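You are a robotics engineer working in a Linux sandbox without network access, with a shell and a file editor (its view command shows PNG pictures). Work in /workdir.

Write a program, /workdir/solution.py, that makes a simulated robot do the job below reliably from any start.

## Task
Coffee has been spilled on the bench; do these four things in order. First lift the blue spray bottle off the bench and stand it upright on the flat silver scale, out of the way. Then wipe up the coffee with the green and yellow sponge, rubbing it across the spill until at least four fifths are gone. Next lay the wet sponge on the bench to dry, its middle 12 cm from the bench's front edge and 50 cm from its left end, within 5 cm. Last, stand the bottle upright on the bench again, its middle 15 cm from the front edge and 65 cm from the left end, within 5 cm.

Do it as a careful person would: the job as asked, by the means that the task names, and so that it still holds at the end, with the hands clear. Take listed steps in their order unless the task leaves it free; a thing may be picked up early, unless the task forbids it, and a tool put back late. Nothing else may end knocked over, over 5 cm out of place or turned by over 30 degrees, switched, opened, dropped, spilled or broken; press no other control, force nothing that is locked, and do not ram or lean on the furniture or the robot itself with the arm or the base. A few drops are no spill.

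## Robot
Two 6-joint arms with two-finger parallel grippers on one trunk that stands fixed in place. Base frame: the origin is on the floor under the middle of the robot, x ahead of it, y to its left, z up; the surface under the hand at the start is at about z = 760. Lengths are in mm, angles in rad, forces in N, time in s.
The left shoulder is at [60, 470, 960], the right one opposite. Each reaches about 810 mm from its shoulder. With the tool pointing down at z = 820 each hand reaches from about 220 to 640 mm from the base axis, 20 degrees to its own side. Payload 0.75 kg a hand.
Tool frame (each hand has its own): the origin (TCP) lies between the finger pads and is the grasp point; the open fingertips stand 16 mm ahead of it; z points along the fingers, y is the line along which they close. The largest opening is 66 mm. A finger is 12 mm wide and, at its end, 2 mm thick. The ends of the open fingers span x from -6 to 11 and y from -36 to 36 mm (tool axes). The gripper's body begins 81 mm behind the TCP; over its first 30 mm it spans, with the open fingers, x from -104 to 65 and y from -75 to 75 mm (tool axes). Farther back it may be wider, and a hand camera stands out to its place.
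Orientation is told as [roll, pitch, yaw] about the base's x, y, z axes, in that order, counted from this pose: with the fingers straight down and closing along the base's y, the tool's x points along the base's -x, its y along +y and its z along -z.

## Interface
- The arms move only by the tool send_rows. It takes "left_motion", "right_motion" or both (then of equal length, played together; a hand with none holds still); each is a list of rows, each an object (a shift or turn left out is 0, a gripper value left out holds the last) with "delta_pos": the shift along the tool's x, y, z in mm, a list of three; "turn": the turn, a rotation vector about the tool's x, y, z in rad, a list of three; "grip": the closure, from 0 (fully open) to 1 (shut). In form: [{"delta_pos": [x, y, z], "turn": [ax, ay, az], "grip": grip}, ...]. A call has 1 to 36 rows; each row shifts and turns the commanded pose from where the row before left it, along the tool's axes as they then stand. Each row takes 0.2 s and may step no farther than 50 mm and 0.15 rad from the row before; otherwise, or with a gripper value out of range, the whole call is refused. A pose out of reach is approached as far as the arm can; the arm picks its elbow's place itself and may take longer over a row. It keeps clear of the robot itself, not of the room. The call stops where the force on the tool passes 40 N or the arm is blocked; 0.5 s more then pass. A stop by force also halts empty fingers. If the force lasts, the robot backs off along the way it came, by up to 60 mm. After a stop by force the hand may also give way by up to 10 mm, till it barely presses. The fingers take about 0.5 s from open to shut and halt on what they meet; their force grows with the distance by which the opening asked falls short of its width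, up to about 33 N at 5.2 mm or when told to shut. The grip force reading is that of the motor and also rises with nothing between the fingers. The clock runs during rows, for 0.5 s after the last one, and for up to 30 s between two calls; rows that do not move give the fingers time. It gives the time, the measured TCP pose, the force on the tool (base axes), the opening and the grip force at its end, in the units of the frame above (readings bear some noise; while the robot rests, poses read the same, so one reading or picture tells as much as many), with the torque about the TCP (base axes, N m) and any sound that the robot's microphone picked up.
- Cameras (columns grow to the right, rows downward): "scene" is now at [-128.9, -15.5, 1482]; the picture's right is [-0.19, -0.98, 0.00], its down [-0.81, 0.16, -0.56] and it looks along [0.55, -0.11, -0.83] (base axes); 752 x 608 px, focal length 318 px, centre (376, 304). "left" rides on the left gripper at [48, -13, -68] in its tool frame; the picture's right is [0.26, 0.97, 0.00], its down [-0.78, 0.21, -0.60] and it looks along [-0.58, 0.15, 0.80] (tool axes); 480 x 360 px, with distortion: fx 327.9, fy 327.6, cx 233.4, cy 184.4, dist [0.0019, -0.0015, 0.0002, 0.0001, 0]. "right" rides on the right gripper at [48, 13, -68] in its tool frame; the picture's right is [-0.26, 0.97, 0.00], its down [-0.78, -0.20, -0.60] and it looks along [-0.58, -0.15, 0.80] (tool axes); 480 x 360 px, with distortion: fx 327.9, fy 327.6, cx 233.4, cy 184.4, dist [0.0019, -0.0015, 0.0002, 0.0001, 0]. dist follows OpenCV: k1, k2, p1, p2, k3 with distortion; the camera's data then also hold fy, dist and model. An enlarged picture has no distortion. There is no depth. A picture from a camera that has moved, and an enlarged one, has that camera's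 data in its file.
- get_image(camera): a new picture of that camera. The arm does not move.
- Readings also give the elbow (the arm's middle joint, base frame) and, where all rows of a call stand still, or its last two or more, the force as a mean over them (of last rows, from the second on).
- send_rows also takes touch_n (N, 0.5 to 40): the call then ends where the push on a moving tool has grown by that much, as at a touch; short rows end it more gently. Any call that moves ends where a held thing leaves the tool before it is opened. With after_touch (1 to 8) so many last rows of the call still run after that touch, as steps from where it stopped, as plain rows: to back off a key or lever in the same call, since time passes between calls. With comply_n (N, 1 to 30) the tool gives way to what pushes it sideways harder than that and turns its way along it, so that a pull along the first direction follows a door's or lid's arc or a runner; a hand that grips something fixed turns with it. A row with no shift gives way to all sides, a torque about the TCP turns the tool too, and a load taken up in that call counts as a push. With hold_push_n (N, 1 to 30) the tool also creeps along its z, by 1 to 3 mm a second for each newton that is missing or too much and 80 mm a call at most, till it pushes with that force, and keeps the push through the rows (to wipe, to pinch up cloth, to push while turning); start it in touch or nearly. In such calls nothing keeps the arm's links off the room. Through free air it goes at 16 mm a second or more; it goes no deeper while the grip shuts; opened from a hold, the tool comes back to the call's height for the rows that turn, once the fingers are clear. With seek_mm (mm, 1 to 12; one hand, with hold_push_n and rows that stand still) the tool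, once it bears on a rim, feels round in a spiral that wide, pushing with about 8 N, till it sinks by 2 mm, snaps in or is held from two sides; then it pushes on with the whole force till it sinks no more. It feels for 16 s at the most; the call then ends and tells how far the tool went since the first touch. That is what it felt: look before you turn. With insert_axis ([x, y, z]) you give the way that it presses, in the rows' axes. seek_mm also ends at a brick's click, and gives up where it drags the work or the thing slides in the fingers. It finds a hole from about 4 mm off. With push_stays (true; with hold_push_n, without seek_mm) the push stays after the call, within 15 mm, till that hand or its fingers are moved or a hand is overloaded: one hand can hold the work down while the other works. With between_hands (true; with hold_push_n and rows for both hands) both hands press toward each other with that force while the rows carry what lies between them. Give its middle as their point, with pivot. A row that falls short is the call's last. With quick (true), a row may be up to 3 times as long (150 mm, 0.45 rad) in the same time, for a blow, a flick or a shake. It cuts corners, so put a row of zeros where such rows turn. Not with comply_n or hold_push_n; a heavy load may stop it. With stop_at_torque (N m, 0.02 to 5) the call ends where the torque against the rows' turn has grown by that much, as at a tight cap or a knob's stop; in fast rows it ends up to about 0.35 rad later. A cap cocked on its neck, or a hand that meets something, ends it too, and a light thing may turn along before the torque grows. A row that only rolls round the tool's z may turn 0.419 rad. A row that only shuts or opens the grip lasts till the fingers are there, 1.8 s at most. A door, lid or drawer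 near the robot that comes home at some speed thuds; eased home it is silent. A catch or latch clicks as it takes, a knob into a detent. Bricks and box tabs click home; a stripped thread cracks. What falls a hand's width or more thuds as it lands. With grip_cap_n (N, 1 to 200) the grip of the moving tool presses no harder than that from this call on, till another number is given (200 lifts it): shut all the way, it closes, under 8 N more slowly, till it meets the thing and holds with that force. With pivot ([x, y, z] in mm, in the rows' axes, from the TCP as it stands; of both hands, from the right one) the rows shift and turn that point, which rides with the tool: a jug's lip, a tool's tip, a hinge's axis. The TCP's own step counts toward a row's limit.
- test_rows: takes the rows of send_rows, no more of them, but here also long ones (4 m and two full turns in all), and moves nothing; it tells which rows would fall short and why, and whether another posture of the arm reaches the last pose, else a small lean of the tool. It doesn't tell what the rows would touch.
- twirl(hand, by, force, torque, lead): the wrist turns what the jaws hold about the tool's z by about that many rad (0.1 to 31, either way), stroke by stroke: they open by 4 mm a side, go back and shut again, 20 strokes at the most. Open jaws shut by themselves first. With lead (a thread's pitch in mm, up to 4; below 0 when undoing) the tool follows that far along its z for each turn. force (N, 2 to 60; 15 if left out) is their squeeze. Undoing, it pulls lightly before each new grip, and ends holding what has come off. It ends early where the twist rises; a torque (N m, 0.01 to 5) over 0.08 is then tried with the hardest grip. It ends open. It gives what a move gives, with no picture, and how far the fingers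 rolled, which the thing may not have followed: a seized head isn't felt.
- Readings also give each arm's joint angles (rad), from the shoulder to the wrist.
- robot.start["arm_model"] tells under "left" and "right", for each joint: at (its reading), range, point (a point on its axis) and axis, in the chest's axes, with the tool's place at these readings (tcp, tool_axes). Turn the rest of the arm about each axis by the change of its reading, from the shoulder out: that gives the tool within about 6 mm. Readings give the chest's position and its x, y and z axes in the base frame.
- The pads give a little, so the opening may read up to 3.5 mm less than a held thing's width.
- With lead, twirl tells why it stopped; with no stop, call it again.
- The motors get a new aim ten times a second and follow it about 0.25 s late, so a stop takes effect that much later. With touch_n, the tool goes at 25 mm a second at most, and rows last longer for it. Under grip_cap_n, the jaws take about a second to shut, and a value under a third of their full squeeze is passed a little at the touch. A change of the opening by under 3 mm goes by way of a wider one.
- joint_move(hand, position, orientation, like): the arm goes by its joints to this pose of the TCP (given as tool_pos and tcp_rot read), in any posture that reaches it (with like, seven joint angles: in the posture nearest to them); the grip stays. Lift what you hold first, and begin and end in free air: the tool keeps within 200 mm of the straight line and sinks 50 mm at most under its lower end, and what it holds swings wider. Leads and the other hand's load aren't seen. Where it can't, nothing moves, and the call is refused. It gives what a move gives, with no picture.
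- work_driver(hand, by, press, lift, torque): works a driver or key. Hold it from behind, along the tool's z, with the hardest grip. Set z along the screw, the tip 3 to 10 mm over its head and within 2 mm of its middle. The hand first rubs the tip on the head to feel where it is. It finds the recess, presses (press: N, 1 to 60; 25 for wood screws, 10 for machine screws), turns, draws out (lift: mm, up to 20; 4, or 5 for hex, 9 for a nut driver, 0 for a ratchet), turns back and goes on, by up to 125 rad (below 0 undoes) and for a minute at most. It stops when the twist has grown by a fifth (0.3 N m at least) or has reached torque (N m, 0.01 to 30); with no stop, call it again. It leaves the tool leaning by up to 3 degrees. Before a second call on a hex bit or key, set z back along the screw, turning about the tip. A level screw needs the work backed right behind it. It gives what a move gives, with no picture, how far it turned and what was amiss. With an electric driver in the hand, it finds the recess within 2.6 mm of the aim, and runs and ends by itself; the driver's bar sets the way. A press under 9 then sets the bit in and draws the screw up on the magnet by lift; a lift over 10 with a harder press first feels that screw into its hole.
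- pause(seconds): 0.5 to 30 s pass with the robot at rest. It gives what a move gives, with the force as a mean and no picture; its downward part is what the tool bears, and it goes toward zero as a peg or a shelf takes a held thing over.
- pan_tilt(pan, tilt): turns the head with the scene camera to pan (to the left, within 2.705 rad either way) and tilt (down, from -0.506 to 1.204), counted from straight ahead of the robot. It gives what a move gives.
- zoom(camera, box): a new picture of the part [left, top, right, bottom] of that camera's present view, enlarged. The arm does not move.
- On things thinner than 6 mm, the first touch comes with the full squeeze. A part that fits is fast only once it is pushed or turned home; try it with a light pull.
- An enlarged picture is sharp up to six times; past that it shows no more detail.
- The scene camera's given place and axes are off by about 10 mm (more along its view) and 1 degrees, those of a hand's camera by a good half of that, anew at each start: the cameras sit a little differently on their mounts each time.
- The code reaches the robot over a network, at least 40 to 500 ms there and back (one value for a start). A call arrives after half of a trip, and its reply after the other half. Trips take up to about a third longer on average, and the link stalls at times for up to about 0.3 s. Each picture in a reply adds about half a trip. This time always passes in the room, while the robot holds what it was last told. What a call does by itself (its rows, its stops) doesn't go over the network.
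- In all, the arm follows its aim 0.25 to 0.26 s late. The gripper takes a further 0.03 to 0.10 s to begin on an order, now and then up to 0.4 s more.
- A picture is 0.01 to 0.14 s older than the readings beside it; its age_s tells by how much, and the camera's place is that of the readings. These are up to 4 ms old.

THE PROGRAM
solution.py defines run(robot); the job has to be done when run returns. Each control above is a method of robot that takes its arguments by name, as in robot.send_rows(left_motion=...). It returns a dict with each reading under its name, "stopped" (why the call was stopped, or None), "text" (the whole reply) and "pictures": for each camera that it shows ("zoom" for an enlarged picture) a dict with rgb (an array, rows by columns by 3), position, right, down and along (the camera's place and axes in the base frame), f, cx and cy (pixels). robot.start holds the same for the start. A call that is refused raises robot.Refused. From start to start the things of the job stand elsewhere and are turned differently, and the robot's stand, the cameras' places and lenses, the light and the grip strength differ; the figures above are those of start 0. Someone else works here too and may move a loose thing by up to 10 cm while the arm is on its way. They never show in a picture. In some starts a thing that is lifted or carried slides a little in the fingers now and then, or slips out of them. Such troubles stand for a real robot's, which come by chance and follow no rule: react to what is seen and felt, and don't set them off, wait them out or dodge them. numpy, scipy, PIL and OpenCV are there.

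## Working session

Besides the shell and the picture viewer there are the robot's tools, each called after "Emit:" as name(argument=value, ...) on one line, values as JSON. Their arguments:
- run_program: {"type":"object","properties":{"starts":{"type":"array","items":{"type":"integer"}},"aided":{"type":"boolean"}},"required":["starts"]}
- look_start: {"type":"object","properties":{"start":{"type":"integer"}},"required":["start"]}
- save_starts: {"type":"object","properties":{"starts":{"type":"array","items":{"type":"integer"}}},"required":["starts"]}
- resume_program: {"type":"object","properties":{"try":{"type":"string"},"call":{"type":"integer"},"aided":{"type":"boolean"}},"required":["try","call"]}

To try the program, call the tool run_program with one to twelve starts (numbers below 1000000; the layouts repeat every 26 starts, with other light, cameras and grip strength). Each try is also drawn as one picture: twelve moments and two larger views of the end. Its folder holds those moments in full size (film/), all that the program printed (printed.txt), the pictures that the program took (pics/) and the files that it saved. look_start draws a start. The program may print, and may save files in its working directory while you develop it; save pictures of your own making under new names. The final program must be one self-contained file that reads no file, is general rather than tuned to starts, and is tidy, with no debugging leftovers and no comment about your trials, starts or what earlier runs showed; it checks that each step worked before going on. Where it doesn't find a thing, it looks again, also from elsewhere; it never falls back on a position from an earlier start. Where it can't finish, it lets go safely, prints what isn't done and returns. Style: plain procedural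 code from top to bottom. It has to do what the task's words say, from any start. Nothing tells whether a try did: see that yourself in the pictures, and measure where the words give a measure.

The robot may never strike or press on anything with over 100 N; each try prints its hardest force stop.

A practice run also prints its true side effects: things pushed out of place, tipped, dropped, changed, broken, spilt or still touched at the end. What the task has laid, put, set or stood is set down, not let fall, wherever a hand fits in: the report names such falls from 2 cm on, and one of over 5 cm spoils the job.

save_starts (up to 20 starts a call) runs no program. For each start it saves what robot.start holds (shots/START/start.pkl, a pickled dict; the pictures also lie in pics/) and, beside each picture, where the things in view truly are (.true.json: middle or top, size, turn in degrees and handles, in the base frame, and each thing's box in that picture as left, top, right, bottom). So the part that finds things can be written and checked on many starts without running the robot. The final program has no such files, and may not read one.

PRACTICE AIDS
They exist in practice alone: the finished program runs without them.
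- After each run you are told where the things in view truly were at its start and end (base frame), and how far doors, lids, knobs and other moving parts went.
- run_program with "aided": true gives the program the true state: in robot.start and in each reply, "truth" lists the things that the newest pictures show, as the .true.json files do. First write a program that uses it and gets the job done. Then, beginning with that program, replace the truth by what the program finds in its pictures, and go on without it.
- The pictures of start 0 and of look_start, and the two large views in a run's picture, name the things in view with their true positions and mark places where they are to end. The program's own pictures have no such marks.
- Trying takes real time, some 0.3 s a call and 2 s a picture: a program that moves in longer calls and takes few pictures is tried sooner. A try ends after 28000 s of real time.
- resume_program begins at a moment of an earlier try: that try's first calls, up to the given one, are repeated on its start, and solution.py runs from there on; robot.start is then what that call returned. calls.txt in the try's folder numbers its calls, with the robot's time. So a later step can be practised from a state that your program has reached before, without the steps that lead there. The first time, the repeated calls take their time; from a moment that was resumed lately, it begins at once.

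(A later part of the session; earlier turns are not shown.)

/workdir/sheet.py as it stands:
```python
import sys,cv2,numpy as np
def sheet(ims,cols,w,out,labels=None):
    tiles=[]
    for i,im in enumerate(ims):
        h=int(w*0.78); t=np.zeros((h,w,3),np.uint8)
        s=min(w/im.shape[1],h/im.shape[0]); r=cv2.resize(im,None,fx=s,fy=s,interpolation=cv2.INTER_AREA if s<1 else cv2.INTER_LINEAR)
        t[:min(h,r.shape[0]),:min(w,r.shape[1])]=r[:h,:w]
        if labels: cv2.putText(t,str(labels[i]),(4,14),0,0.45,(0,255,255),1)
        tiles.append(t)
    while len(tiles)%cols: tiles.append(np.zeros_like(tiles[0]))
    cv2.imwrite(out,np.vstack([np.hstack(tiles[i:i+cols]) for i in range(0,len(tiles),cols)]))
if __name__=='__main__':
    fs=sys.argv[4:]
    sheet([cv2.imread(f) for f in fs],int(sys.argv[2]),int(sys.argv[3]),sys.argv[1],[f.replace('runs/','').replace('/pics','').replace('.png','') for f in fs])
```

Emit:
run_program(starts=[0,2,5,7,10,18], aided=true)

```text
start 0: the program crashed; ended at 25 s after 12 calls; force stops 1, the hardest at 40 N; side effects: sponge was laid on the spill, not wiped over it; picture: runs/011_start0/film.png
truly, at the start (base frame, mm): glass cleaner bottle middle [436.0, -102.0, 872.0], turned 76.0 degrees; flat digital scale pan top [378.0, -300.0, 778.0], turned -90.0 degrees; bench sponge middle [333.0, 193.0, 776.0]; bench front top [410.0, -450.0, 760.0], turned -90.0 degrees; glass cleaner bottle trigger middle [428.0, -132.0, 940.0], turned to -0.0 degrees (shut 0.0, open 20.0); flat digital scale middle [360.0, -300.0, 769.0], turned -90.0 degrees; flat digital scale tare button middle [274.0, -355.0, 779.0], slid to -0.0 (shut 0.0, open 2.0); black hex nut middle [520.0, -183.0, 767.0], turned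 -70.0 degrees; undersize washer middle [519.0, -222.0, 765.0], turned -90.0 degrees; thin hex bolt middle [516.0, -142.0, 768.0], turned -12.0 degrees; blue goods tray middle [540.0, -180.0, 771.0], turned -90.0 degrees; large washer middle [560.0, -220.0, 765.0], turned -90.0 degrees; long hex bolt middle [560.0, -140.0, 769.0], turned 10.0 degrees; clear lot key middle [625.0, -81.0, 804.0], slid to -0.0 (shut 0.0, open 4.0); pen middle [525.0, 0.0, 765.0], turned -94.0 degrees; grey console cable middle [635.0, -235.0, 765.0]
truly, at the end (base frame, mm): glass cleaner bottle middle [437.0, -98.0, 874.0], turned 76.0 degrees; flat digital scale pan top [378.0, -300.0, 778.0], turned -90.0 degrees; bench sponge middle [333.0, 193.0, 776.0]; bench front top [410.0, -450.0, 760.0], turned -90.0 degrees; glass cleaner bottle trigger middle [429.0, -125.0, 943.0], turned to -0.0 degrees (shut 0.0, open 20.0); thin hex bolt middle [516.0, -142.0, 768.0], turned -12.0 degrees; long hex bolt middle [560.0, -140.0, 769.0], turned 10.0 degrees; clear lot key middle [625.0, -81.0, 804.0], slid to -0.0 (shut 0.0, open 4.0); black hex nut middle [520.0, -183.0, 767.0], turned -70.0 degrees; blue goods tray middle [540.0, -180.0, 771.0], turned -90.0 degrees; add to lot key middle [625.0, -27.0, 804.0], slid to -0.0 (shut 0.0, open 4.0); pen middle [525.0, 0.0, 765.0], turned -94.0 degrees; undersize washer middle [519.0, -222.0, 765.0], turned -90.0 degrees; measure key middle [625.0, 27.0, 804.0], slid to -0.0 (shut 0.0, open 4.0); top lamp switch middle [675.0, -8.0, 832.0], turned to 22.0 degrees (shut -22.0, open 22.0); field knob middle [689.0, -72.0, 828.0], turned to -35.0 degrees (shut -35.0, open 35.0)
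truly, parts that move: glass cleaner bottle trigger turns from 0 (shut) to 20 (open) degrees: -0 at the start, -0 to -0 on the way, -0 at the end; flat digital scale tare button slides from 0 (shut) to 2 (open) mm: -0 at the start, -0 to -0 on the way, -0 at the end; clear lot key slides from 0 (shut) to 4 (open) mm: -0 at the start, -0 to -0 on the way, -0 at the end; add to lot key slides from 0 (shut) to 4 (open) mm: -0 at the start, -0 to -0 on the way, -0 at the end; field knob turns from -35 (shut) to 35 (open) degrees: -35 at the start, -35 to -35 on the way, -35 at the end; top lamp switch turns from -22 (shut) to 22 (open) degrees: 22 at the start, 22 to 22 on the way, 22 at the end; measure key slides from 0 (shut) to 4 (open) mm: -0 at the start, -0 to -0 on the way, -0 at the end
Traceback (most recent call last):
  File "solution.py", line 876, in run
    _run(_Spy(robot))
    ~~~~^^^^^^^^^^^^^
  File "solution.py", line 786, in run
    carry_bottle(robot, find_bottle(robot), pan_middle())
    ~~~~~~~~~~~~^^^^^^^^^^^^^^^^^^^^^^^^^^^^^^^^^^^^^^^^^
  File "solution.py", line 728, in carry_bottle
    move(robot, hand, tcp, tool, 15.0, 3.0)
    ~~~~^^^^^^^^^^^^^^^^^^^^^^^^^^^^^^^^^^^
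  File "solution.py", line 835, in g
    try: r = f(*a, **k)
             ~^^^^^^^^^
  File "solution.py", line 458, in move
    send(robot, hand, rows_through(aims))
    ~~~~^^^^^^^^^^^^^^^^^^^^^^^^^^^^^^^^^
  File "solution.py", line 442, in send
    raise RuntimeError(f"the {hand} arm was stopped: {readings['stopped']}")
RuntimeError: the right arm was stopped: stopped in row 8 (right hand): the force on the tool passed its limit at 40 N (the readings are from after the stop); the commanded pose is now the measured one

start 2: the program crashed; ended at 158 s after 89 calls; force stops 1, the hardest at 40 N; side effects: spray is still touched; picture: runs/011_start2/film.png
truly, at the start (base frame, mm): glass cleaner bottle middle [440.0, 117.0, 872.0], turned -71.0 degrees; flat digital scale pan top [378.0, -100.0, 778.0], turned -90.0 degrees; bench sponge middle [348.0, 229.0, 776.0]; bench front top [410.0, -250.0, 760.0], turned -90.0 degrees; glass cleaner bottle trigger middle [430.0, 146.0, 940.0], turned to -0.0 degrees (shut 0.0, open 20.0); flat digital scale middle [360.0, -100.0, 769.0], turned -90.0 degrees; flat digital scale tare button middle [274.0, -155.0, 779.0], slid to -0.0 (shut 0.0, open 2.0); undersize washer middle [519.0, -22.0, 765.0], turned -90.0 degrees; black hex nut middle [520.0, 17.0, 767.0], turned -70.0 degrees; thin hex bolt middle [516.0, 58.0, 768.0], turned -12.0 degrees; blue goods tray middle [540.0, 20.0, 771.0], turned -90.0 degrees; large washer middle [560.0, -20.0, 765.0], turned -90.0 degrees; long hex bolt middle [560.0, 60.0, 769.0], turned 10.0 degrees; grey console cable middle [635.0, -35.0, 765.0]; pen middle [525.0, 200.0, 765.0], turned -94.0 degrees; ink pad middle [528.0, 410.0, 767.0], turned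 -90.0 degrees
truly, at the end (base frame, mm): glass cleaner bottle middle [372.0, -84.0, 892.0], turned -60.0 degrees; bench sponge middle [342.0, 263.0, 776.0]; bench front top [410.0, -250.0, 760.0], turned -90.0 degrees; glass cleaner bottle trigger middle [357.0, -60.0, 961.0], turned to -0.0 degrees (shut 0.0, open 20.0); flat digital scale middle [360.0, -100.0, 769.0], turned -90.0 degrees; flat digital scale tare button middle [274.0, -155.0, 779.0], slid to -0.0 (shut 0.0, open 2.0); undersize washer middle [519.0, -22.0, 765.0], turned -90.0 degrees; black hex nut middle [520.0, 17.0, 767.0], turned -70.0 degrees; large washer middle [560.0, -20.0, 765.0], turned -90.0 degrees; blue goods tray middle [540.0, 20.0, 771.0], turned -90.0 degrees; thin hex bolt middle [516.0, 58.0, 768.0], turned -12.0 degrees; long hex bolt middle [560.0, 60.0, 769.0], turned 10.0 degrees; green pass tray middle [594.0, -235.0, 774.0], turned -90.0 degrees; grey console cable middle [635.0, -35.0, 765.0]; hex nut middle [702.0, -161.0, 823.0], turned -78.0 degrees; red reject tray middle [594.0, -312.0, 774.0], turned -90.0 degrees
truly, parts that move: glass cleaner bottle trigger turns from 0 (shut) to 20 (open) degrees: -0 at the start, -0 to -0 on the way, -0 at the end; flat digital scale tare button slides from 0 (shut) to 2 (open) mm: -0 at the start, -0 to -0 on the way, -0 at the end; ink pad lid turns from 0 (shut) to 182 (open) degrees: 182 at the start, 182 to 182 on the way, 182 at the end; count key slides from 0 (shut) to 4 (open) mm: -0 at the start, -0 to -0 on the way, -0 at the end; measure key slides from 0 (shut) to 4 (open) mm: -0 at the start, -0 to -0 on the way, -0 at the end; add to lot key slides from 0 (shut) to 4 (open) mm: -0 at the start, -0 to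 -0 on the way, -0 at the end; top lamp switch turns from -22 (shut) to 22 (open) degrees: 22 at the start, 22 to 22 on the way, 22 at the end; back light switch turns from -22 (shut) to 22 (open) degrees: 22 at the start, 22 to 22 on the way, 22 at the end
spill [296.6 101.4 760. ] 3174
0
Traceback (most recent call last):
  File "solution.py", line 876, in run
    _run(_Spy(robot))
    ~~~~^^^^^^^^^^^^^
  File "solution.py", line 814, in run
    carry_bottle(robot, find_bottle(robot), bench_place(*BOTTLE_PLACE))
    ~~~~~~~~~~~~^^^^^^^^^^^^^^^^^^^^^^^^^^^^^^^^^^^^^^^^^^^^^^^^^^^^^^^
  File "solution.py", line 738, in carry_bottle
    move(robot, hand, held + np.r_[shift[:2], rise], tool, 20.0)
    ~~~~^^^^^^^^^^^^^^^^^^^^^^^^^^^^^^^^^^^^^^^^^^^^^^^^^^^^^^^^
  File "solution.py", line 835, in g
    try: r = f(*a, **k)
             ~^^^^^^^^^
  File "solution.py", line 458, in move
    send(robot, hand, rows_through(aims))
    ~~~~^^^^^^^^^^^^^^^^^^^^^^^^^^^^^^^^^
  File "solution.py", line 442, in send
    raise RuntimeError(f"the {hand} arm was stopped: {readings['stopped']}")
RuntimeError: the left arm was stopped: stopped in row 4 (left hand): the force on the tool passed its limit at 40 N (the readings are from after the stop); the commanded pose is now the measured one

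start 5: the program crashed; ended at 134 s after 89 calls; force stops 0; side effects: none; picture: runs/011_start5/film.png
truly, at the start (base frame, mm): glass cleaner bottle middle [420.0, -1.0, 872.0], turned -56.0 degrees; flat digital scale pan top [378.0, -200.0, 778.0], turned -90.0 degrees; bench sponge middle [384.0, 271.0, 776.0]; bench front top [410.0, -350.0, 760.0], turned -90.0 degrees; glass cleaner bottle trigger middle [403.0, 24.0, 940.0], turned to -0.0 degrees (shut 0.0, open 20.0); flat digital scale middle [360.0, -200.0, 769.0], turned -90.0 degrees; flat digital scale tare button middle [274.0, -255.0, 779.0], slid to -0.0 (shut 0.0, open 2.0); ink pad middle [528.0, 310.0, 767.0], turned -90.0 degrees; black hex nut middle [520.0, -83.0, 767.0], turned -70.0 degrees; pen middle [525.0, 100.0, 765.0], turned -94.0 degrees; undersize washer middle [519.0, -122.0, 765.0], turned -90.0 degrees; thin hex bolt middle [516.0, -42.0, 768.0], turned -12.0 degrees; blue goods tray middle [540.0, -80.0, 771.0], turned -90.0 degrees; count key middle [625.0, 181.0, 804.0], slid to -0.0 (shut 0.0, open 4.0); large washer middle [560.0, -120.0, 765.0], turned -90.0 degrees; long hex bolt middle [560.0, -40.0, 769.0], turned 10.0 degrees
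truly, at the end (base frame, mm): glass cleaner bottle middle [377.0, -185.0, 890.0], turned -65.0 degrees; flat digital scale pan top [378.0, -200.0, 778.0], turned -90.0 degrees; bench sponge middle [312.0, 158.0, 792.0]; bench front top [410.0, -350.0, 760.0], turned -90.0 degrees; blue dust cloth middle [350.0, 489.0, 764.0], its own corners [[234.0, 593.0, 764.0], [245.0, 376.0, 763.0], [463.0, 387.0, 767.0], [453.0, 602.0, 765.0]], 100% lying open; glass cleaner bottle trigger middle [364.0, -157.0, 958.0], turned to -0.0 degrees (shut 0.0, open 20.0); flat digital scale tare button middle [274.0, -255.0, 779.0], slid to -0.0 (shut 0.0, open 2.0); old yellow lot card middle [528.0, 520.0, 760.0], its own corners [[493.0, 585.0, 760.0], [487.0, 458.0, 760.0], [563.0, 454.0, 760.0], [569.0, 581.0, 760.0]], 100% lying open; ink pad middle [528.0, 310.0, 767.0], turned -90.0 degrees; red reject tray middle [594.0, -412.0, 774.0], turned -90.0 degrees; flat digital scale middle [360.0, -200.0, 769.0], turned -90.0 degrees; white lot card middle [620.0, 480.0, 760.0], turned -86.0 degrees; green pass tray middle [594.0, -335.0, 774.0], turned -90.0 degrees; ink pad lid middle [602.0, 310.0, 765.0], turned to 182.0 degrees (shut 0.0, open 182.0)
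truly, parts that move: glass cleaner bottle trigger turns from 0 (shut) to 20 (open) degrees: -0 at the start, -0 to -0 on the way, -0 at the end; flat digital scale tare button slides from 0 (shut) to 2 (open) mm: -0 at the start, -0 to -0 on the way, -0 at the end; count key slides from 0 (shut) to 4 (open) mm: -0 at the start, -0 to -0 on the way, -0 at the end; clear lot key slides from 0 (shut) to 4 (open) mm: -0 at the start, -0 to -0 on the way, -0 at the end; ink pad lid turns from 0 (shut) to 182 (open) degrees: 182 at the start, 182 to 182 on the way, 182 at the end; add to lot key slides from 0 (shut) to 4 (open) mm: -0 at the start, -0 to -0 on the way, -0 at the end; field knob turns from -35 (shut) to 35 (open) degrees: -35 at the start, -35 to -35 on the way, -35 at the end; measure key slides from 0 (shut) to 4 (open) mm: -0 at the start, -0 to -0 on the way, -0 at the end
spill [318.8  -4.1 760. ] 3559
0
Traceback (most recent call last):
  File "solution.py", line 876, in run
    _run(_Spy(robot))
    ~~~~^^^^^^^^^^^^^
  File "solution.py", line 813, in run
    find_sponge(robot)
    ~~~~~~~~~~~^^^^^^^
  File "solution.py", line 835, in g
    try: r = f(*a, **k)
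             ~^^^^^^^^^
  File "solution.py", line 583, in find_sponge
    raise RuntimeError("the sponge was not found")
RuntimeError: the sponge was not found

start 7: the program crashed; ended at 80 s after 47 calls; force stops 0; side effects: sponge is still touched; sponge was laid on the spill, not wiped over it; picture: runs/011_start7/film.png
truly, at the start (base frame, mm): glass cleaner bottle middle [429.0, -122.0, 872.0], turned 9.0 degrees; flat digital scale pan top [378.0, -300.0, 778.0], turned -90.0 degrees; bench sponge middle [369.0, 91.0, 776.0]; bench front top [410.0, -450.0, 760.0], turned -90.0 degrees; glass cleaner bottle trigger middle [398.0, -127.0, 940.0], turned to -0.0 degrees (shut 0.0, open 20.0); flat digital scale middle [360.0, -300.0, 769.0], turned -90.0 degrees; undersize washer middle [519.0, -222.0, 765.0], turned -90.0 degrees; black hex nut middle [520.0, -183.0, 767.0], turned -70.0 degrees; flat digital scale tare button middle [274.0, -355.0, 779.0], slid to -0.0 (shut 0.0, open 2.0); blue goods tray middle [540.0, -180.0, 771.0], turned -90.0 degrees; pen middle [525.0, 0.0, 765.0], turned -94.0 degrees; large washer middle [560.0, -220.0, 765.0], turned -90.0 degrees; ink pad middle [528.0, 210.0, 767.0], turned -90.0 degrees; long hex bolt middle [560.0, -140.0, 769.0], turned 10.0 degrees; count key middle [625.0, 81.0, 804.0], slid to -0.0 (shut 0.0, open 4.0); measure key middle [625.0, 27.0, 804.0], slid to -0.0 (shut 0.0, open 4.0)
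truly, at the end (base frame, mm): glass cleaner bottle middle [375.0, -294.0, 890.0], turned 16.0 degrees; bench sponge middle [346.0, 68.0, 792.0]; pen middle [525.0, 0.0, 765.0], turned -94.0 degrees; ink pad middle [528.0, 210.0, 767.0], turned -90.0 degrees; count key middle [625.0, 81.0, 804.0], slid to -0.0 (shut 0.0, open 4.0); measure key middle [625.0, 27.0, 804.0], slid to -0.0 (shut 0.0, open 4.0); add to lot key middle [625.0, -27.0, 804.0], slid to -0.0 (shut 0.0, open 4.0); long hex bolt middle [560.0, -140.0, 769.0], turned 10.0 degrees; ink pad lid middle [602.0, 210.0, 765.0], turned to 182.0 degrees (shut 0.0, open 182.0); blue goods tray middle [540.0, -180.0, 771.0], turned -90.0 degrees; clear lot key middle [625.0, -81.0, 804.0], slid to -0.0 (shut 0.0, open 4.0); blue dust cloth middle [350.0, 389.0, 764.0], its own corners [[234.0, 493.0, 764.0], [245.0, 276.0, 763.0], [463.0, 287.0, 767.0], [453.0, 502.0, 765.0]], 100% lying open; main switch middle [675.0, 84.0, 832.0], turned to 22.0 degrees (shut -22.0, open 22.0); back light switch middle [675.0, 38.0, 832.0], turned to 22.0 degrees (shut -22.0, open 22.0); top lamp switch middle [675.0, -8.0, 832.0], turned to 22.0 degrees (shut -22.0, open 22.0); large washer middle [560.0, -220.0, 765.0], turned -90.0 degrees
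truly, parts that move: glass cleaner bottle trigger turns from 0 (shut) to 20 (open) degrees: -0 at the start, -0 to -0 on the way, -0 at the end; flat digital scale tare button slides from 0 (shut) to 2 (open) mm: -0 at the start, -0 to -0 on the way, -0 at the end; count key slides from 0 (shut) to 4 (open) mm: -0 at the start, -0 to -0 on the way, -0 at the end; measure key slides from 0 (shut) to 4 (open) mm: -0 at the start, -0 to -0 on the way, -0 at the end; clear lot key slides from 0 (shut) to 4 (open) mm: -0 at the start, -0 to -0 on the way, -0 at the end; add to lot key slides from 0 (shut) to 4 (open) mm: -0 at the start, -0 to -0 on the way, -0 at the end; field knob turns from -35 (shut) to 35 (open) degrees: -35 at the start, -35 to -35 on the way, -35 at the end; top lamp switch turns from -22 (shut) to 22 (open) degrees: 22 at the start, 22 to 22 on the way, 22 at the end
spill [307.3 -98.5 760. ] 3337
Traceback (most recent call last):
  File "solution.py", line 876, in run
    _run(_Spy(robot))
    ~~~~^^^^^^^^^^^^^
  File "solution.py", line 793, in run
    hand, offset, tool = take_sponge(robot, find_sponge(robot), ends + [goal])
                         ~~~~~~~~~~~^^^^^^^^^^^^^^^^^^^^^^^^^^^^^^^^^^^^^^^^^^
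  File "solution.py", line 763, in take_sponge
    pos, rot = measure(robot, hand, SPONGE, pos, rot)
               ~~~~~~~^^^^^^^^^^^^^^^^^^^^^^^^^^^^^^^
  File "solution.py", line 835, in g
    try: r = f(*a, **k)
             ~^^^^^^^^^
  File "solution.py", line 647, in measure
    raise RuntimeError("the thing is not where the hand expected it")
RuntimeError: the thing is not where the hand expected it

start 10: the program crashed; ended at 32 s after 15 calls; force stops 1, the hardest at 40 N; side effects: sponge was laid on the spill, not wiped over it; picture: runs/011_start10/film.png
truly, at the start (base frame, mm): glass cleaner bottle middle [479.0, 15.0, 872.0], turned -6.0 degrees; flat digital scale pan top [428.0, -150.0, 778.0], turned -90.0 degrees; bench sponge middle [493.0, 204.0, 776.0]; bench front top [460.0, -300.0, 760.0], turned -90.0 degrees; glass cleaner bottle trigger middle [448.0, 18.0, 940.0], turned to -0.0 degrees (shut 0.0, open 20.0); flat digital scale middle [410.0, -150.0, 769.0], turned -90.0 degrees; flat digital scale tare button middle [324.0, -205.0, 779.0], slid to -0.0 (shut 0.0, open 2.0); undersize washer middle [569.0, -72.0, 765.0], turned -90.0 degrees; black hex nut middle [570.0, -33.0, 767.0], turned -70.0 degrees; thin hex bolt middle [566.0, 8.0, 768.0], turned -12.0 degrees; blue goods tray middle [590.0, -30.0, 771.0], turned -90.0 degrees; large washer middle [610.0, -70.0, 765.0], turned -90.0 degrees; long hex bolt middle [610.0, 10.0, 769.0], turned 10.0 degrees; pen middle [575.0, 150.0, 765.0], turned -94.0 degrees; clear lot key middle [675.0, 69.0, 804.0], slid to -0.0 (shut 0.0, open 4.0); grey console cable middle [685.0, -84.0, 765.0]
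truly, at the end (base frame, mm): glass cleaner bottle middle [479.0, 15.0, 872.0], turned -6.0 degrees; flat digital scale pan top [428.0, -150.0, 778.0], turned -90.0 degrees; bench sponge middle [493.0, 204.0, 776.0]; bench front top [460.0, -300.0, 760.0], turned -90.0 degrees; glass cleaner bottle trigger middle [448.0, 18.0, 940.0], turned to -0.0 degrees (shut 0.0, open 20.0); black hex nut middle [570.0, -33.0, 767.0], turned -70.0 degrees; blue goods tray middle [590.0, -30.0, 771.0], turned -90.0 degrees; undersize washer middle [569.0, -72.0, 765.0], turned -90.0 degrees; large washer middle [610.0, -70.0, 765.0], turned -90.0 degrees; clear lot key middle [675.0, 69.0, 804.0], slid to -0.0 (shut 0.0, open 4.0); flat digital scale middle [410.0, -150.0, 769.0], turned -90.0 degrees; pen middle [575.0, 150.0, 765.0], turned -94.0 degrees; add to lot key middle [675.0, 123.0, 804.0], slid to -0.0 (shut 0.0, open 4.0); grey console cable middle [685.0, -84.0, 765.0]; field knob middle [739.0, 78.0, 828.0], turned to -35.0 degrees (shut -35.0, open 35.0); top lamp switch middle [725.0, 142.0, 832.0], turned to 22.0 degrees (shut -22.0, open 22.0)
truly, parts that move: glass cleaner bottle trigger turns from 0 (shut) to 20 (open) degrees: -0 at the start, -0 to -0 on the way, -0 at the end; flat digital scale tare button slides from 0 (shut) to 2 (open) mm: -0 at the start, -0 to -0 on the way, -0 at the end; clear lot key slides from 0 (shut) to 4 (open) mm: -0 at the start, -0 to -0 on the way, -0 at the end; add to lot key slides from 0 (shut) to 4 (open) mm: -0 at the start, -0 to -0 on the way, -0 at the end; measure key slides from 0 (shut) to 4 (open) mm: -0 at the start, -0 to -0 on the way, -0 at the end; count key slides from 0 (shut) to 4 (open) mm: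 -0 at the start, -0 to -0 on the way, -0 at the end; top lamp switch turns from -22 (shut) to 22 (open) degrees: 22 at the start, 22 to 22 on the way, 22 at the end; back light switch turns from -22 (shut) to 22 (open) degrees: 22 at the start, 22 to 22 on the way, 22 at the end
Traceback (most recent call last):
  File "solution.py", line 876, in run
    _run(_Spy(robot))
    ~~~~^^^^^^^^^^^^^
  File "solution.py", line 786, in run
    carry_bottle(robot, find_bottle(robot), pan_middle())
    ~~~~~~~~~~~~^^^^^^^^^^^^^^^^^^^^^^^^^^^^^^^^^^^^^^^^^
  File "solution.py", line 728, in carry_bottle
    move(robot, hand, tcp, tool, 15.0, 3.0)
    ~~~~^^^^^^^^^^^^^^^^^^^^^^^^^^^^^^^^^^^
  File "solution.py", line 835, in g
    try: r = f(*a, **k)
             ~^^^^^^^^^
  File "solution.py", line 458, in move
    send(robot, hand, rows_through(aims))
    ~~~~^^^^^^^^^^^^^^^^^^^^^^^^^^^^^^^^^
  File "solution.py", line 442, in send
    raise RuntimeError(f"the {hand} arm was stopped: {readings['stopped']}")
RuntimeError: the left arm was stopped: stopped in row 2 (left hand): the force on the tool passed its limit at 40 N (the readings are from after the stop); the commanded pose is now the measured one

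start 18: the program crashed; ended at 50 s after 33 calls; force stops 0; side effects: spray tipped; spray is still touched; sponge was laid on the spill, not wiped over it; picture: runs/011_start18/film.png
truly, at the start (base frame, mm): glass cleaner bottle middle [494.0, 76.0, 872.0], turned -96.0 degrees; flat digital scale pan top [428.0, -150.0, 778.0], turned -90.0 degrees; bench sponge middle [505.0, 197.0, 776.0]; bench front top [460.0, -300.0, 760.0], turned -90.0 degrees; glass cleaner bottle trigger middle [497.0, 107.0, 940.0], turned to -0.0 degrees (shut 0.0, open 20.0); flat digital scale middle [410.0, -150.0, 769.0], turned -90.0 degrees; flat digital scale tare button middle [324.0, -205.0, 779.0], slid to -0.0 (shut 0.0, open 2.0); black hex nut middle [570.0, -33.0, 767.0], turned -70.0 degrees; undersize washer middle [569.0, -72.0, 765.0], turned -90.0 degrees; thin hex bolt middle [566.0, 8.0, 768.0], turned -12.0 degrees; blue goods tray middle [590.0, -30.0, 771.0], turned -90.0 degrees; pen middle [575.0, 150.0, 765.0], turned -94.0 degrees; large washer middle [610.0, -70.0, 765.0], turned -90.0 degrees; ink pad middle [578.0, 360.0, 767.0], turned -90.0 degrees; long hex bolt middle [610.0, 10.0, 769.0], turned 10.0 degrees; count key middle [675.0, 231.0, 804.0], slid to -0.0 (shut 0.0, open 4.0)
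truly, at the end (base frame, mm): glass cleaner bottle middle [423.0, -48.0, 857.0], turned -94.0 degrees; flat digital scale pan top [428.0, -150.0, 778.0], turned -90.0 degrees; bench sponge middle [505.0, 197.0, 776.0]; bench front top [460.0, -300.0, 760.0], turned -90.0 degrees; glass cleaner bottle trigger middle [422.0, -91.0, 918.0], turned to -0.0 degrees (shut 0.0, open 20.0); flat digital scale middle [410.0, -150.0, 769.0], turned -90.0 degrees; flat digital scale tare button middle [324.0, -205.0, 779.0], slid to -0.0 (shut 0.0, open 2.0); undersize washer middle [569.0, -72.0, 765.0], turned -90.0 degrees; black hex nut middle [570.0, -33.0, 767.0], turned -70.0 degrees; large washer middle [610.0, -70.0, 765.0], turned -90.0 degrees; blue goods tray middle [590.0, -30.0, 771.0], turned -90.0 degrees; thin hex bolt middle [566.0, 8.0, 768.0], turned -12.0 degrees; long hex bolt middle [610.0, 10.0, 769.0], turned 10.0 degrees; green pass tray middle [644.0, -285.0, 774.0], turned -90.0 degrees; grey console cable middle [685.0, -85.0, 765.0]; blue dust cloth middle [400.0, 539.0, 764.0], its own corners [[284.0, 643.0, 764.0], [295.0, 426.0, 763.0], [513.0, 437.0, 767.0], [503.0, 652.0, 765.0]], 100% lying open
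truly, parts that move: glass cleaner bottle trigger turns from 0 (shut) to 20 (open) degrees: -0 at the start, -0 to -0 on the way, -0 at the end; flat digital scale tare button slides from 0 (shut) to 2 (open) mm: -0 at the start, -0 to -0 on the way, -0 at the end; count key slides from 0 (shut) to 4 (open) mm: -0 at the start, -0 to -0 on the way, -0 at the end; clear lot key slides from 0 (shut) to 4 (open) mm: -0 at the start, -0 to -0 on the way, -0 at the end; add to lot key slides from 0 (shut) to 4 (open) mm: -0 at the start, -0 to -0 on the way, -0 at the end; measure key slides from 0 (shut) to 4 (open) mm: -0 at the start, -0 to -0 on the way, -0 at the end; top lamp switch turns from -22 (shut) to 22 (open) degrees: 22 at the start, 22 to 22 on the way, 22 at the end; field knob turns from -35 (shut) to 35 (open) degrees: -35 at the start, -35 to -35 on the way, -35 at the end
Traceback (most recent call last):
  File "solution.py", line 876, in run
    _run(_Spy(robot))
    ~~~~^^^^^^^^^^^^^
  File "solution.py", line 786, in run
    carry_bottle(robot, find_bottle(robot), pan_middle())
    ~~~~~~~~~~~~^^^^^^^^^^^^^^^^^^^^^^^^^^^^^^^^^^^^^^^^^
  File "solution.py", line 741, in carry_bottle
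    lower_till_borne(robot, hand, 45)
    ~~~~~~~~~~~~~~~~^^^^^^^^^^^^^^^^^
  File "solution.py", line 835, in g
    try: r = f(*a, **k)
             ~^^^^^^^^^
  File "solution.py", line 502, in lower_till_borne
    raise RuntimeError("nothing was felt under the hand")
RuntimeError: nothing was felt under the hand
```

```bash
cd /workdir; cut -c1-200 runs/011_start0/log.txt; cat runs/011_*/printed.txt | cut -c1-200
```

```text
[   4.7] move  l at [ 308.5  450.5 1067.8] err [-1.5  0.5 -2.2] rot 1.1 F [12. -2.  6.] op 65.9
[   8.3] move  r at [ 310.8 -500.6 1068.7] err [ 0.8 -0.6 -1.3] rot 0.7 F [10. -0.  1.] op 65.9
[   9.7] find_bench -> ([225. 549. 760.], <yaw -0.5 z [ 0. -0.]>) 
[   9.7] find_scale -> ([ 355.9 -304.7  778. ], <yaw -0.5 z [ 0. -0.]>) 
[   9.7] find_bottle -> ([ 437.4 -103.3  760. ], <yaw -103.4 z [0. 0.]>) fit0 q [88.4 87.7] err [-0.6 -9.5  0.5]
[   9.7] plan_grip -> (right, 3.14, 0.26, 1.27) 
[  17.8] move  r at [ 300.8 -165.  1020.7] err [ 0.3 -0.3 -1.3] rot 1.0 F [ -6. -10.  -3.] op 65.9
[  17.8] mount_offset -> [ 0.4 -4.3 -0.3] 
[  17.8] measure -> ([465.4 -97.4 757.3], <yaw -102.8 z [3.6 1.2]>) in tool [-151.8   -4.8  108. ] fit1 q [90.9 83.2] err [27.5 -3.6 -1.9]
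[  22.2] move  r at [ 467.7 -111.4 1036.7] err [ 2.3  2.3 -3.5] rot 0.3 F [-21. -16. -10.] op 65.9
[  22.2] mount_offset -> [ 0.3 -4.3  0.1] 
[  22.2] measure -> ([ 471.3 -101.5  757.6], <yaw -102.8 z [3.6 1.2]>) in tool [ 5.7 -5.7 71.4] fit2 q [87.6  0. ] err [33.4 -7.8 -1.6]
[  25.3] move RAISED RuntimeError('the right arm was stopped: stopped in row 8 (right hand): the force on the tool passed its limit at 40 N (the readings are from after the stop); the commanded pose i
Traceback (most recent call last):
  File "solution.py", line 876, in run
    _run(_Spy(robot))
    ~~~~^^^^^^^^^^^^^
  File "solution.py", line 786, in run
    carry_bottle(robot, find_bottle(robot), pan_middle())
    ~~~~~~~~~~~~^^^^^^^^^^^^^^^^^^^^^^^^^^^^^^^^^^^^^^^^^
  File "solution.py", line 728, in carry_bottle
    move(robot, hand, tcp, tool, 15.0, 3.0)
    ~~~~^^^^^^^^^^^^^^^^^^^^^^^^^^^^^^^^^^^
  File "solution.py", line 835, in g
    try: r = f(*a, **k)
             ~^^^^^^^^^
  File "solution.py", line 458, in move
    send(robot, hand, rows_through(aims))
    ~~~~^^^^^^^^^^^^^^^^^^^^^^^^^^^^^^^^^
  File "solution.py", line 442, in send
    raise RuntimeError(f"the {hand} arm was stopped: {readings['stopped']}")
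RuntimeError: the right arm was stopped: stopped in row 8 (right hand): the force on the tool passed its limit at 40 N (the readings are from after the stop); the commanded pose is now the measured on
Traceback (most recent call last):
  File "solution.py", line 876, in run
    _run(_Spy(robot))
    ~~~~^^^^^^^^^^^^^
  File "solution.py", line 786, in run
    carry_bottle(robot, find_bottle(robot), pan_middle())
    ~~~~~~~~~~~~^^^^^^^^^^^^^^^^^^^^^^^^^^^^^^^^^^^^^^^^^
  File "solution.py", line 728, in carry_bottle
    move(robot, hand, tcp, tool, 15.0, 3.0)
    ~~~~^^^^^^^^^^^^^^^^^^^^^^^^^^^^^^^^^^^
  File "solution.py", line 835, in g
    try: r = f(*a, **k)
             ~^^^^^^^^^
  File "solution.py", line 458, in move
    send(robot, hand, rows_through(aims))
    ~~~~^^^^^^^^^^^^^^^^^^^^^^^^^^^^^^^^^
  File "solution.py", line 442, in send
    raise RuntimeError(f"the {hand} arm was stopped: {readings['stopped']}")
RuntimeError: the left arm was stopped: stopped in row 2 (left hand): the force on the tool passed its limit at 40 N (the readings are from after the stop); the commanded pose is now the measured one
Traceback (most recent call last):
  File "solution.py", line 876, in run
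    _run(_Spy(robot))
    ~~~~^^^^^^^^^^^^^
  File "solution.py", line 786, in run
    carry_bottle(robot, find_bottle(robot), pan_middle())
    ~~~~~~~~~~~~^^^^^^^^^^^^^^^^^^^^^^^^^^^^^^^^^^^^^^^^^
  File "solution.py", line 741, in carry_bottle
    lower_till_borne(robot, hand, 45)
    ~~~~~~~~~~~~~~~~^^^^^^^^^^^^^^^^^
  File "solution.py", line 835, in g
    try: r = f(*a, **k)
             ~^^^^^^^^^
  File "solution.py", line 502, in lower_till_borne
    raise RuntimeError("nothing was felt under the hand")
RuntimeError: nothing was felt under the hand
spill [296.6 101.4 760. ] 3174
0
Traceback (most recent call last):
  File "solution.py", line 876, in run
    _run(_Spy(robot))
    ~~~~^^^^^^^^^^^^^
  File "solution.py", line 814, in run
    carry_bottle(robot, find_bottle(robot), bench_place(*BOTTLE_PLACE))
    ~~~~~~~~~~~~^^^^^^^^^^^^^^^^^^^^^^^^^^^^^^^^^^^^^^^^^^^^^^^^^^^^^^^
  File "solution.py", line 738, in carry_bottle
    move(robot, hand, held + np.r_[shift[:2], rise], tool, 20.0)
    ~~~~^^^^^^^^^^^^^^^^^^^^^^^^^^^^^^^^^^^^^^^^^^^^^^^^^^^^^^^^
  File "solution.py", line 835, in g
    try: r = f(*a, **k)
             ~^^^^^^^^^
  File "solution.py", line 458, in move
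    send(robot, hand, rows_through(aims))
    ~~~~^^^^^^^^^^^^^^^^^^^^^^^^^^^^^^^^^
  File "solution.py", line 442, in send
    raise RuntimeError(f"the {hand} arm was stopped: {readings['stopped']}")
RuntimeError: the left arm was stopped: stopped in row 4 (left hand): the force on the tool passed its limit at 40 N (the readings are from after the stop); the commanded pose is now the measured one
spill [318.8  -4.1 760. ] 3559
0
Traceback (most recent call last):
  File "solution.py", line 876, in run
    _run(_Spy(robot))
    ~~~~^^^^^^^^^^^^^
  File "solution.py", line 813, in run
    find_sponge(robot)
    ~~~~~~~~~~~^^^^^^^
  File "solution.py", line 835, in g
    try: r = f(*a, **k)
             ~^^^^^^^^^
  File "solution.py", line 583, in find_sponge
    raise RuntimeError("the sponge was not found")
RuntimeError: the sponge was not found
spill [307.3 -98.5 760. ] 3337
Traceback (most recent call last):
  File "solution.py", line 876, in run
    _run(_Spy(robot))
    ~~~~^^^^^^^^^^^^^
  File "solution.py", line 793, in run
    hand, offset, tool = take_sponge(robot, find_sponge(robot), ends + [goal])
                         ~~~~~~~~~~~^^^^^^^^^^^^^^^^^^^^^^^^^^^^^^^^^^^^^^^^^^
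  File "solution.py", line 763, in take_sponge
    pos, rot = measure(robot, hand, SPONGE, pos, rot)
               ~~~~~~~^^^^^^^^^^^^^^^^^^^^^^^^^^^^^^^
  File "solution.py", line 835, in g
    try: r = f(*a, **k)
             ~^^^^^^^^^
  File "solution.py", line 647, in measure
    raise RuntimeError("the thing is not where the hand expected it")
RuntimeError: the thing is not where the hand expected it
```

```bash
cd /workdir && cat > lg.sh <<'E'
#!/bin/sh
# lg.sh RUN [from] : short log
sed 's/RuntimeError//; s/ \+/ /g; s/\[ /[/g; s/\. / /g; s/\.\]/]/g; s/stopped in row/row/; s/the force on the tool passed its limit/FORCE/' /workdir/runs/$1/log.txt | grep -v "mount_offset\|find_bench" | cut -c1-170
E
chmod +x lg.sh; ./lg.sh 011_start2; ./lg.sh 011_start10 | tail -6; ./lg.sh 011_start18 | tail -19
```

```text
[2.7] move l at [309.6 449.8 1069.5] err [-0.4 -0.2 -0.5] rot 0.7 F [12 -2 7] op 66.0
[4.3] move r at [340.6 -54.6 1043.1] err [0.2 1.2 -6.9] rot 0.7 F [-0 -0 -8] op 66.0
[9.9] move r at [307.8 -502.2 1068.7] err [-2.2 -2.2 -1.3] rot 2.0 F [1 2 -7] op 66.0
[11.4] find_scale -> ([342.6 -92 778 ], <yaw -0.5 z [0 -0]>) 
[11.4] find_bottle -> ([424.6 108.3 760 ], <yaw 107.2 z [0 0]>) fit0 q [80.7 74.4] err [-17.9 -0.6 0.5]
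[11.4] plan_grip -> (left, 3.14, 0.65, -1.08) 
[20.8] move l at [288 172.2 1018.3] err [-0.4 1.1 -3.7] rot 1.2 F [-7 12 -4] op 66.0
[20.8] measure -> ([448.2 110.7 756.4], <yaw 105.3 z [1 -2.8]>) in tool [-146.6 10.4 103.6] fit1 q [77.8 76 ] err [5.9 1.9 -2.7]
[25.6] move l at [436.1 155 1038.9] err [0.3 -1.8 -3.4] rot 0.6 F [-14 8 -6] op 66.0
[25.6] measure RAISED ('the thing is not where the hand expected it') fit2 q [0 0] 
[33.2] move l at [447.6 111.6 964.1] err [-0.3 -0.1 -0.3] rot 0.2 F [13 -9 -2] op 66.0
[36.0] set_grip -> 24.20 [446.5 111.9 964.8] 33.3
[40.3] move l at [447 113.1 1006.7] err [0.5 1.2 -0.1] rot 0.3 F [4 -0 -12] op 24.0
[44.5] move l at [383.3 -87.8 1014.5] err [0.9 0.7 7.7] rot 1.1 F [-14 25 -11] op 24.0
[47.0] move l at [381.8 -91.5 995 ] err [-0.6 -3 5.2] rot 0.7 F [4 -6 2] op 24.0
[48.3] move l at [382.1 -91.7 989.7] err [0.3 -0.2 -0.3] rot 0.2 F [3 -4 2] op 24.0
[49.6] move l at [382.4 -92.3 985.3] err [0.6 -0.8 0.6] rot 0.3 F [2 -4 2] op 24.0
[51.1] move l at [381 -94.3 981.5] err [-0.8 -2.8 1.2] rot 0.7 F [12 -21 8] op 24.0
[52.5] move l at [381 -94.6 981.5] err [-0.8 -3.1 5 ] rot 0.8 F [4 -9 2] op 23.8
[53.9] move l at [380.4 -93.8 981.5] err [-1.4 -2.3 5 ] rot 0.7 F [11 -23 8] op 23.8
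[53.9] lower_till_borne 
[56.2] set_grip -> 66.00 [379.9 -92.9 981.4] 0.2
[58.1] move l at [367.4 -61.4 1031.3] err [2.7 3 -7.3] rot 1.0 F [11 -19 3] op 66.0
[59.5] move l at [367.2 -58.6 1045.1] err [-0.2 2.8 -4.9] rot 0.8 F [-10 15 -9] op 66.0
[65.7] move l at [311.6 453.6 1072.5] err [1.6 3.6 2.5] rot 1.7 F [-3 -1 -9] op 66.0
[65.7] find_bottle -> ([360.3 -97 778 ], <yaw 121.2 z [0 0]>) fit3 q [81.8 74.1] err [-17.1 5.2 0.5]
[65.7] coffee_near -> <(3174, 3) mean [296.6 101.4 760 ]> 
[65.7] find_spill -> <(3174, 3) mean [296.6 101.4 760 ]> 
[65.7] find_sponge -> ([333.9 229.9 760 ], <yaw -1.1 z [0 0]>) fit4 q [93.7 60.5] err [-14.1 0.9 0 ]
[65.7] plan_grip -> (left, 0.00, 0.00, 0.05) 
[74.3] move l at [300.5 232.1 1048.1] err [1.6 1.5 -1.9] rot 0.9 F [-8 9 -7] op 66.0
[76.8] move l at [300.2 230.6 897.4] err [1.3 0 0.4] rot 0.3 F [2 -3 6] op 66.0
[76.8] measure -> ([349.3 233.6 759.3], <yaw -0.2 z [1.4 -0.8]>) in tool [-48.7 3.4 106.3] fit5 q [99 22.3] err [1.3 4.6 -0.7]
[81.2] move l at [348.5 232.8 828.8] err [-0.8 -0.8 -2.5] rot 0.5 F [-11 8 1] op 66.0
[81.2] measure -> ([350.3 232.2 760.7], <yaw -0.1 z [2.4 -1.1]>) in tool [-2.8 -1.2 36 ] fit6 q [99.5 0 ] err [2.3 3.2 0.7]
[83.2] move l at [349 232.3 812.5] err [-1.3 0.1 -2.2] rot 0.4 F [-10 8 3] op 66.0
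[83.2] measure -> ([350.1 232.3 761.3], <yaw -0.1 z [2.4 -0.9]>) in tool [-2 -0.4 19.2] fit7 q [99.5 0 ] err [2.1 3.3 1.3]
[86.0] move l at [350.2 232.9 786.4] err [0.1 0.6 -1.9] rot 0.5 F [3 -3 6] op 66.0
[86.0] measure -> ([349.6 232.7 761.2], <yaw -0.0 z [2.4 -0.9]>) in tool [0.9 -0.1 -6.8] fit8 q [99 0] err [1.6 3.7 1.2]
[89.3] set_grip -> 50.20 [350.2 234.6 785 ] 5.3
[91.8] move l at [349.6 234.9 808.6] err [-0.6 0.3 -4.4] rot 0.6 F [-2 1 -10] op 48.5
[94.9] move l at [359.2 105.8 815.3] err [1.3 -0.3 2.3] rot 0.2 F [-11 14 2] op 48.5
[97.0] move l at [359.4 105.2 795.9] err [1.5 -0.9 2.9] rot 0.4 F [4 -4 5] op 48.5
[98.3] move l at [357.2 106.2 788.6] err [-0.7 0.1 -0.4] rot 0.2 F [0 1 6] op 48.5
[99.8] move l at [357.9 105.4 785.4] err [-0 -0.7 0.4] rot 0.1 F [3 -2 6] op 48.5
[101.2] move l at [358 105.3 783.7] err [0.1 -0.8 1.7] rot 0.3 F [1 -2 8] op 48.7
[104.2] move l at [272.4 106.5 782.7] err [4.5 0.4 0.7] rot 0.3 F [10 -12 -1] op 48.5
[107.6] move l at [351 103.4 782.1] err [-6.9 -2.7 0.1] rot 0.6 F [-15 11 7] op 48.5
[110.4] move l at [351.9 106.1 802.7] err [0.9 2.7 -7.4] rot 0.9 F [5 -7 -8] op 48.5
[113.6] move l at [347.4 286.7 815.4] err [0.5 -0 2.4] rot 0.6 F [11 -8 -5] op 48.5
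[113.6] coffee_near -> [] 
[115.8] move l at [348.7 248.3 816.3] err [1.8 1.6 3.3] rot 0.9 F [-10 9 1] op 48.5
[117.9] move l at [345.9 246.6 785.3] err [-1 -0.1 0.3] rot 0.6 F [-0 1 7] op 48.5
[119.8] set_grip -> 65.50 [346 246.8 785.1] 0.1
[121.8] move l at [347.5 245.6 844.5] err [-1.3 -0.2 -2.6] rot 0.3 F [-3 1 -10] op 65.5
[124.9] move l at [347.8 247.1 1050.2] err [0.3 1.5 0.2] rot 0.1 F [-0 -1 -9] op 65.5
[128.1] move l at [308.5 449.9 1072.3] err [-1.5 -0.1 2.3] rot 1.2 F [12 -2 4] op 65.5
[128.1] find_sponge -> ([328.2 263.1 760 ], <yaw 4.7 z [0 0]>) fit9 q [93.4 62.4] err [-13.8 0.1 0 ]
[128.1] find_bottle -> ([360.5 -97.2 778 ], <yaw 120.8 z [0 0]>) fit10 q [81.7 74 ] err [-16.8 5.1 0.5]
[128.1] plan_grip -> (left, 3.14, 0.65, -0.90) 
[138.5] move l at [391.8 49.6 1037.5] err [-0.1 0.2 -2.5] rot 0.8 F [-17 18 -10] op 65.5
[138.5] measure -> ([380.9 -106.6 774.8], <yaw 119.6 z [1.6 -2.4]>) in tool [-132 21.7 98.1] fit11 q [91 79.2] err [3.7 -4.3 -2.3]
[142.8] move l at [354.5 -65.2 1057.5] err [-3 -0.2 -3.1] rot 0.8 F [-9 19 -7] op 65.5
[142.8] measure RAISED ('the thing is not where the hand expected it') fit12 q [41.6 0 ] 
[150.4] move l at [380.2 -104.2 980.2] err [-0.2 1.6 -2.6] rot 0.8 F [-3 9 -8] op 65.5
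[152.8] set_grip -> 23.80 [380.4 -104.7 981.1] 32.8
[156.6] move l at [380.8 -104.3 1002.3] err [0.4 0.4 -2.8] rot 0.7 F [-8 14 -8] op 23.8
[158.2] move RAISED ('the left arm was stopped: row 4 (left hand): FORCE at 40 N (the readings are from after the stop); the commanded pose is now the measured one') 
[11.2] plan_grip -> (left, 3.14, 1.05, -1.02) 
[19.8] move l at [409.9 150.9 1018.7] err [-0.1 0.4 -3.3] rot 0.7 F [-11 11 -4] op 66.0
[19.8] measure -> ([498.5 6.9 755.7], <yaw 177.9 z [3.5 -2.8]>) in tool [-144.7 -8.3 102.9] fit1 q [84.9 91.8] err [11.1 -7.8 -3.3]
[24.9] move l at [419.4 5.6 1019.8] err [0.1 -2.1 -5.9] rot 0.8 F [-6 19 -3] op 66.0
[24.9] measure -> ([504.9 33.5 754.8], <yaw 177.9 z [3.5 -2.8]>) in tool [2.3 28.4 102.6] fit2 q [83 0] err [17.4 18.8 -4.2]
[31.6] move RAISED ('the left arm was stopped: row 2 (left hand): FORCE at 40 N (the readings are from after the stop); the commanded pose is now the measured one') 
[20.1] move r at [360.8 -7 1014.5] err [2.3 -0.1 -7.5] rot 1.4 F [-12 -22 -9] op 65.9
[20.1] measure -> ([492.7 66.1 756.6], <yaw 81.3 z [1.5 -2.4]>) in tool [-128.7 -6 92.9] fit1 q [82.8 75.7] err [-0.1 -1.5 -2.6]
[25.1] move r at [480.3 -20.9 999.5] err [0.1 1.7 -8.7] rot 1.0 F [-16 -10 1] op 65.9
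[25.1] measure -> ([512.6 97 755.8], <yaw 81.3 z [1.5 -2.4]>) in tool [-11.4 -15.4 125.9] fit2 q [93.7 0 ] err [19.9 29.4 -3.4]
[31.2] move r at [492.7 66.6 965 ] err [-0.1 -0.5 0.4] rot 0.3 F [20 18 -5] op 65.9
[33.3] set_grip -> 23.80 [493.1 65.6 965.7] 32.8
[35.4] move r at [493.3 64.5 1004.8] err [0.2 -1.1 -2.9] rot 0.4 F [-2 -1 -11] op 23.4
[39.4] move r at [431.3 -149.7 1007.6] err [-2.1 1.5 -0.1] rot 0.3 F [18 10 -9] op 23.8
[40.8] move r at [430.3 -152.9 997.2] err [-3.1 -1.7 6.5] rot 0.6 F [-0 2 1] op 23.8
[41.8] move r at [429.4 -153.6 990.2] err [-0.9 -0.7 -2 ] rot 0.5 F [2 2 4] op 23.8
[42.8] move r at [430.9 -154.7 989.7] err [0.6 -1.8 4.5] rot 0.8 F [2 -1 9] op 23.8
[43.8] move r at [432 -154.4 985.3] err [1.7 -1.5 0.6] rot 0.5 F [-12 -6 5] op 23.8
[44.7] move r at [431.1 -153.5 980.2] err [0.8 -0.6 -0.1] rot 0.6 F [4 -1 6] op 23.8
[45.7] move r at [429.9 -153 972.4] err [-0.4 -0.1 -2.8] rot 0.3 F [-2 -2 6] op 23.8
[46.7] move r at [430.4 -152 965.6] err [0.1 0.9 -1.8] rot 0.1 F [3 -2 7] op 23.8
[47.7] move r at [429.4 -152.4 958.8] err [-0.9 0.5 -1.8] rot 0.4 F [4 0 8] op 23.8
[48.6] move r at [430 -153.4 950.9] err [-0.3 -0.5 -2.9] rot 0.6 F [4 -0 7] op 23.8
[49.6] move r at [430.2 -152.8 943.6] err [-0.1 0.1 -2.3] rot 0.2 F [3 -1 6] op 23.8
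[49.6] lower_till_borne RAISED ('nothing was felt under the hand') 
```

```bash
cd /workdir && cd runs && python3 ../sheet.py ../pics/a.png 6 320 $(for s in 0 2 5 7 10 18; do ls 011_start$s/fit_01.jpg; done; for s in 0 2 5 7 10 18; do ls 011_start$s/fit_02.jpg; done; for s in 2 5 7 18; do ls 011_start$s/pics/*_[lr]*t.png | grep -v 000_ | sed -n '3,4p'; done) 
```

```text
(no output)
```

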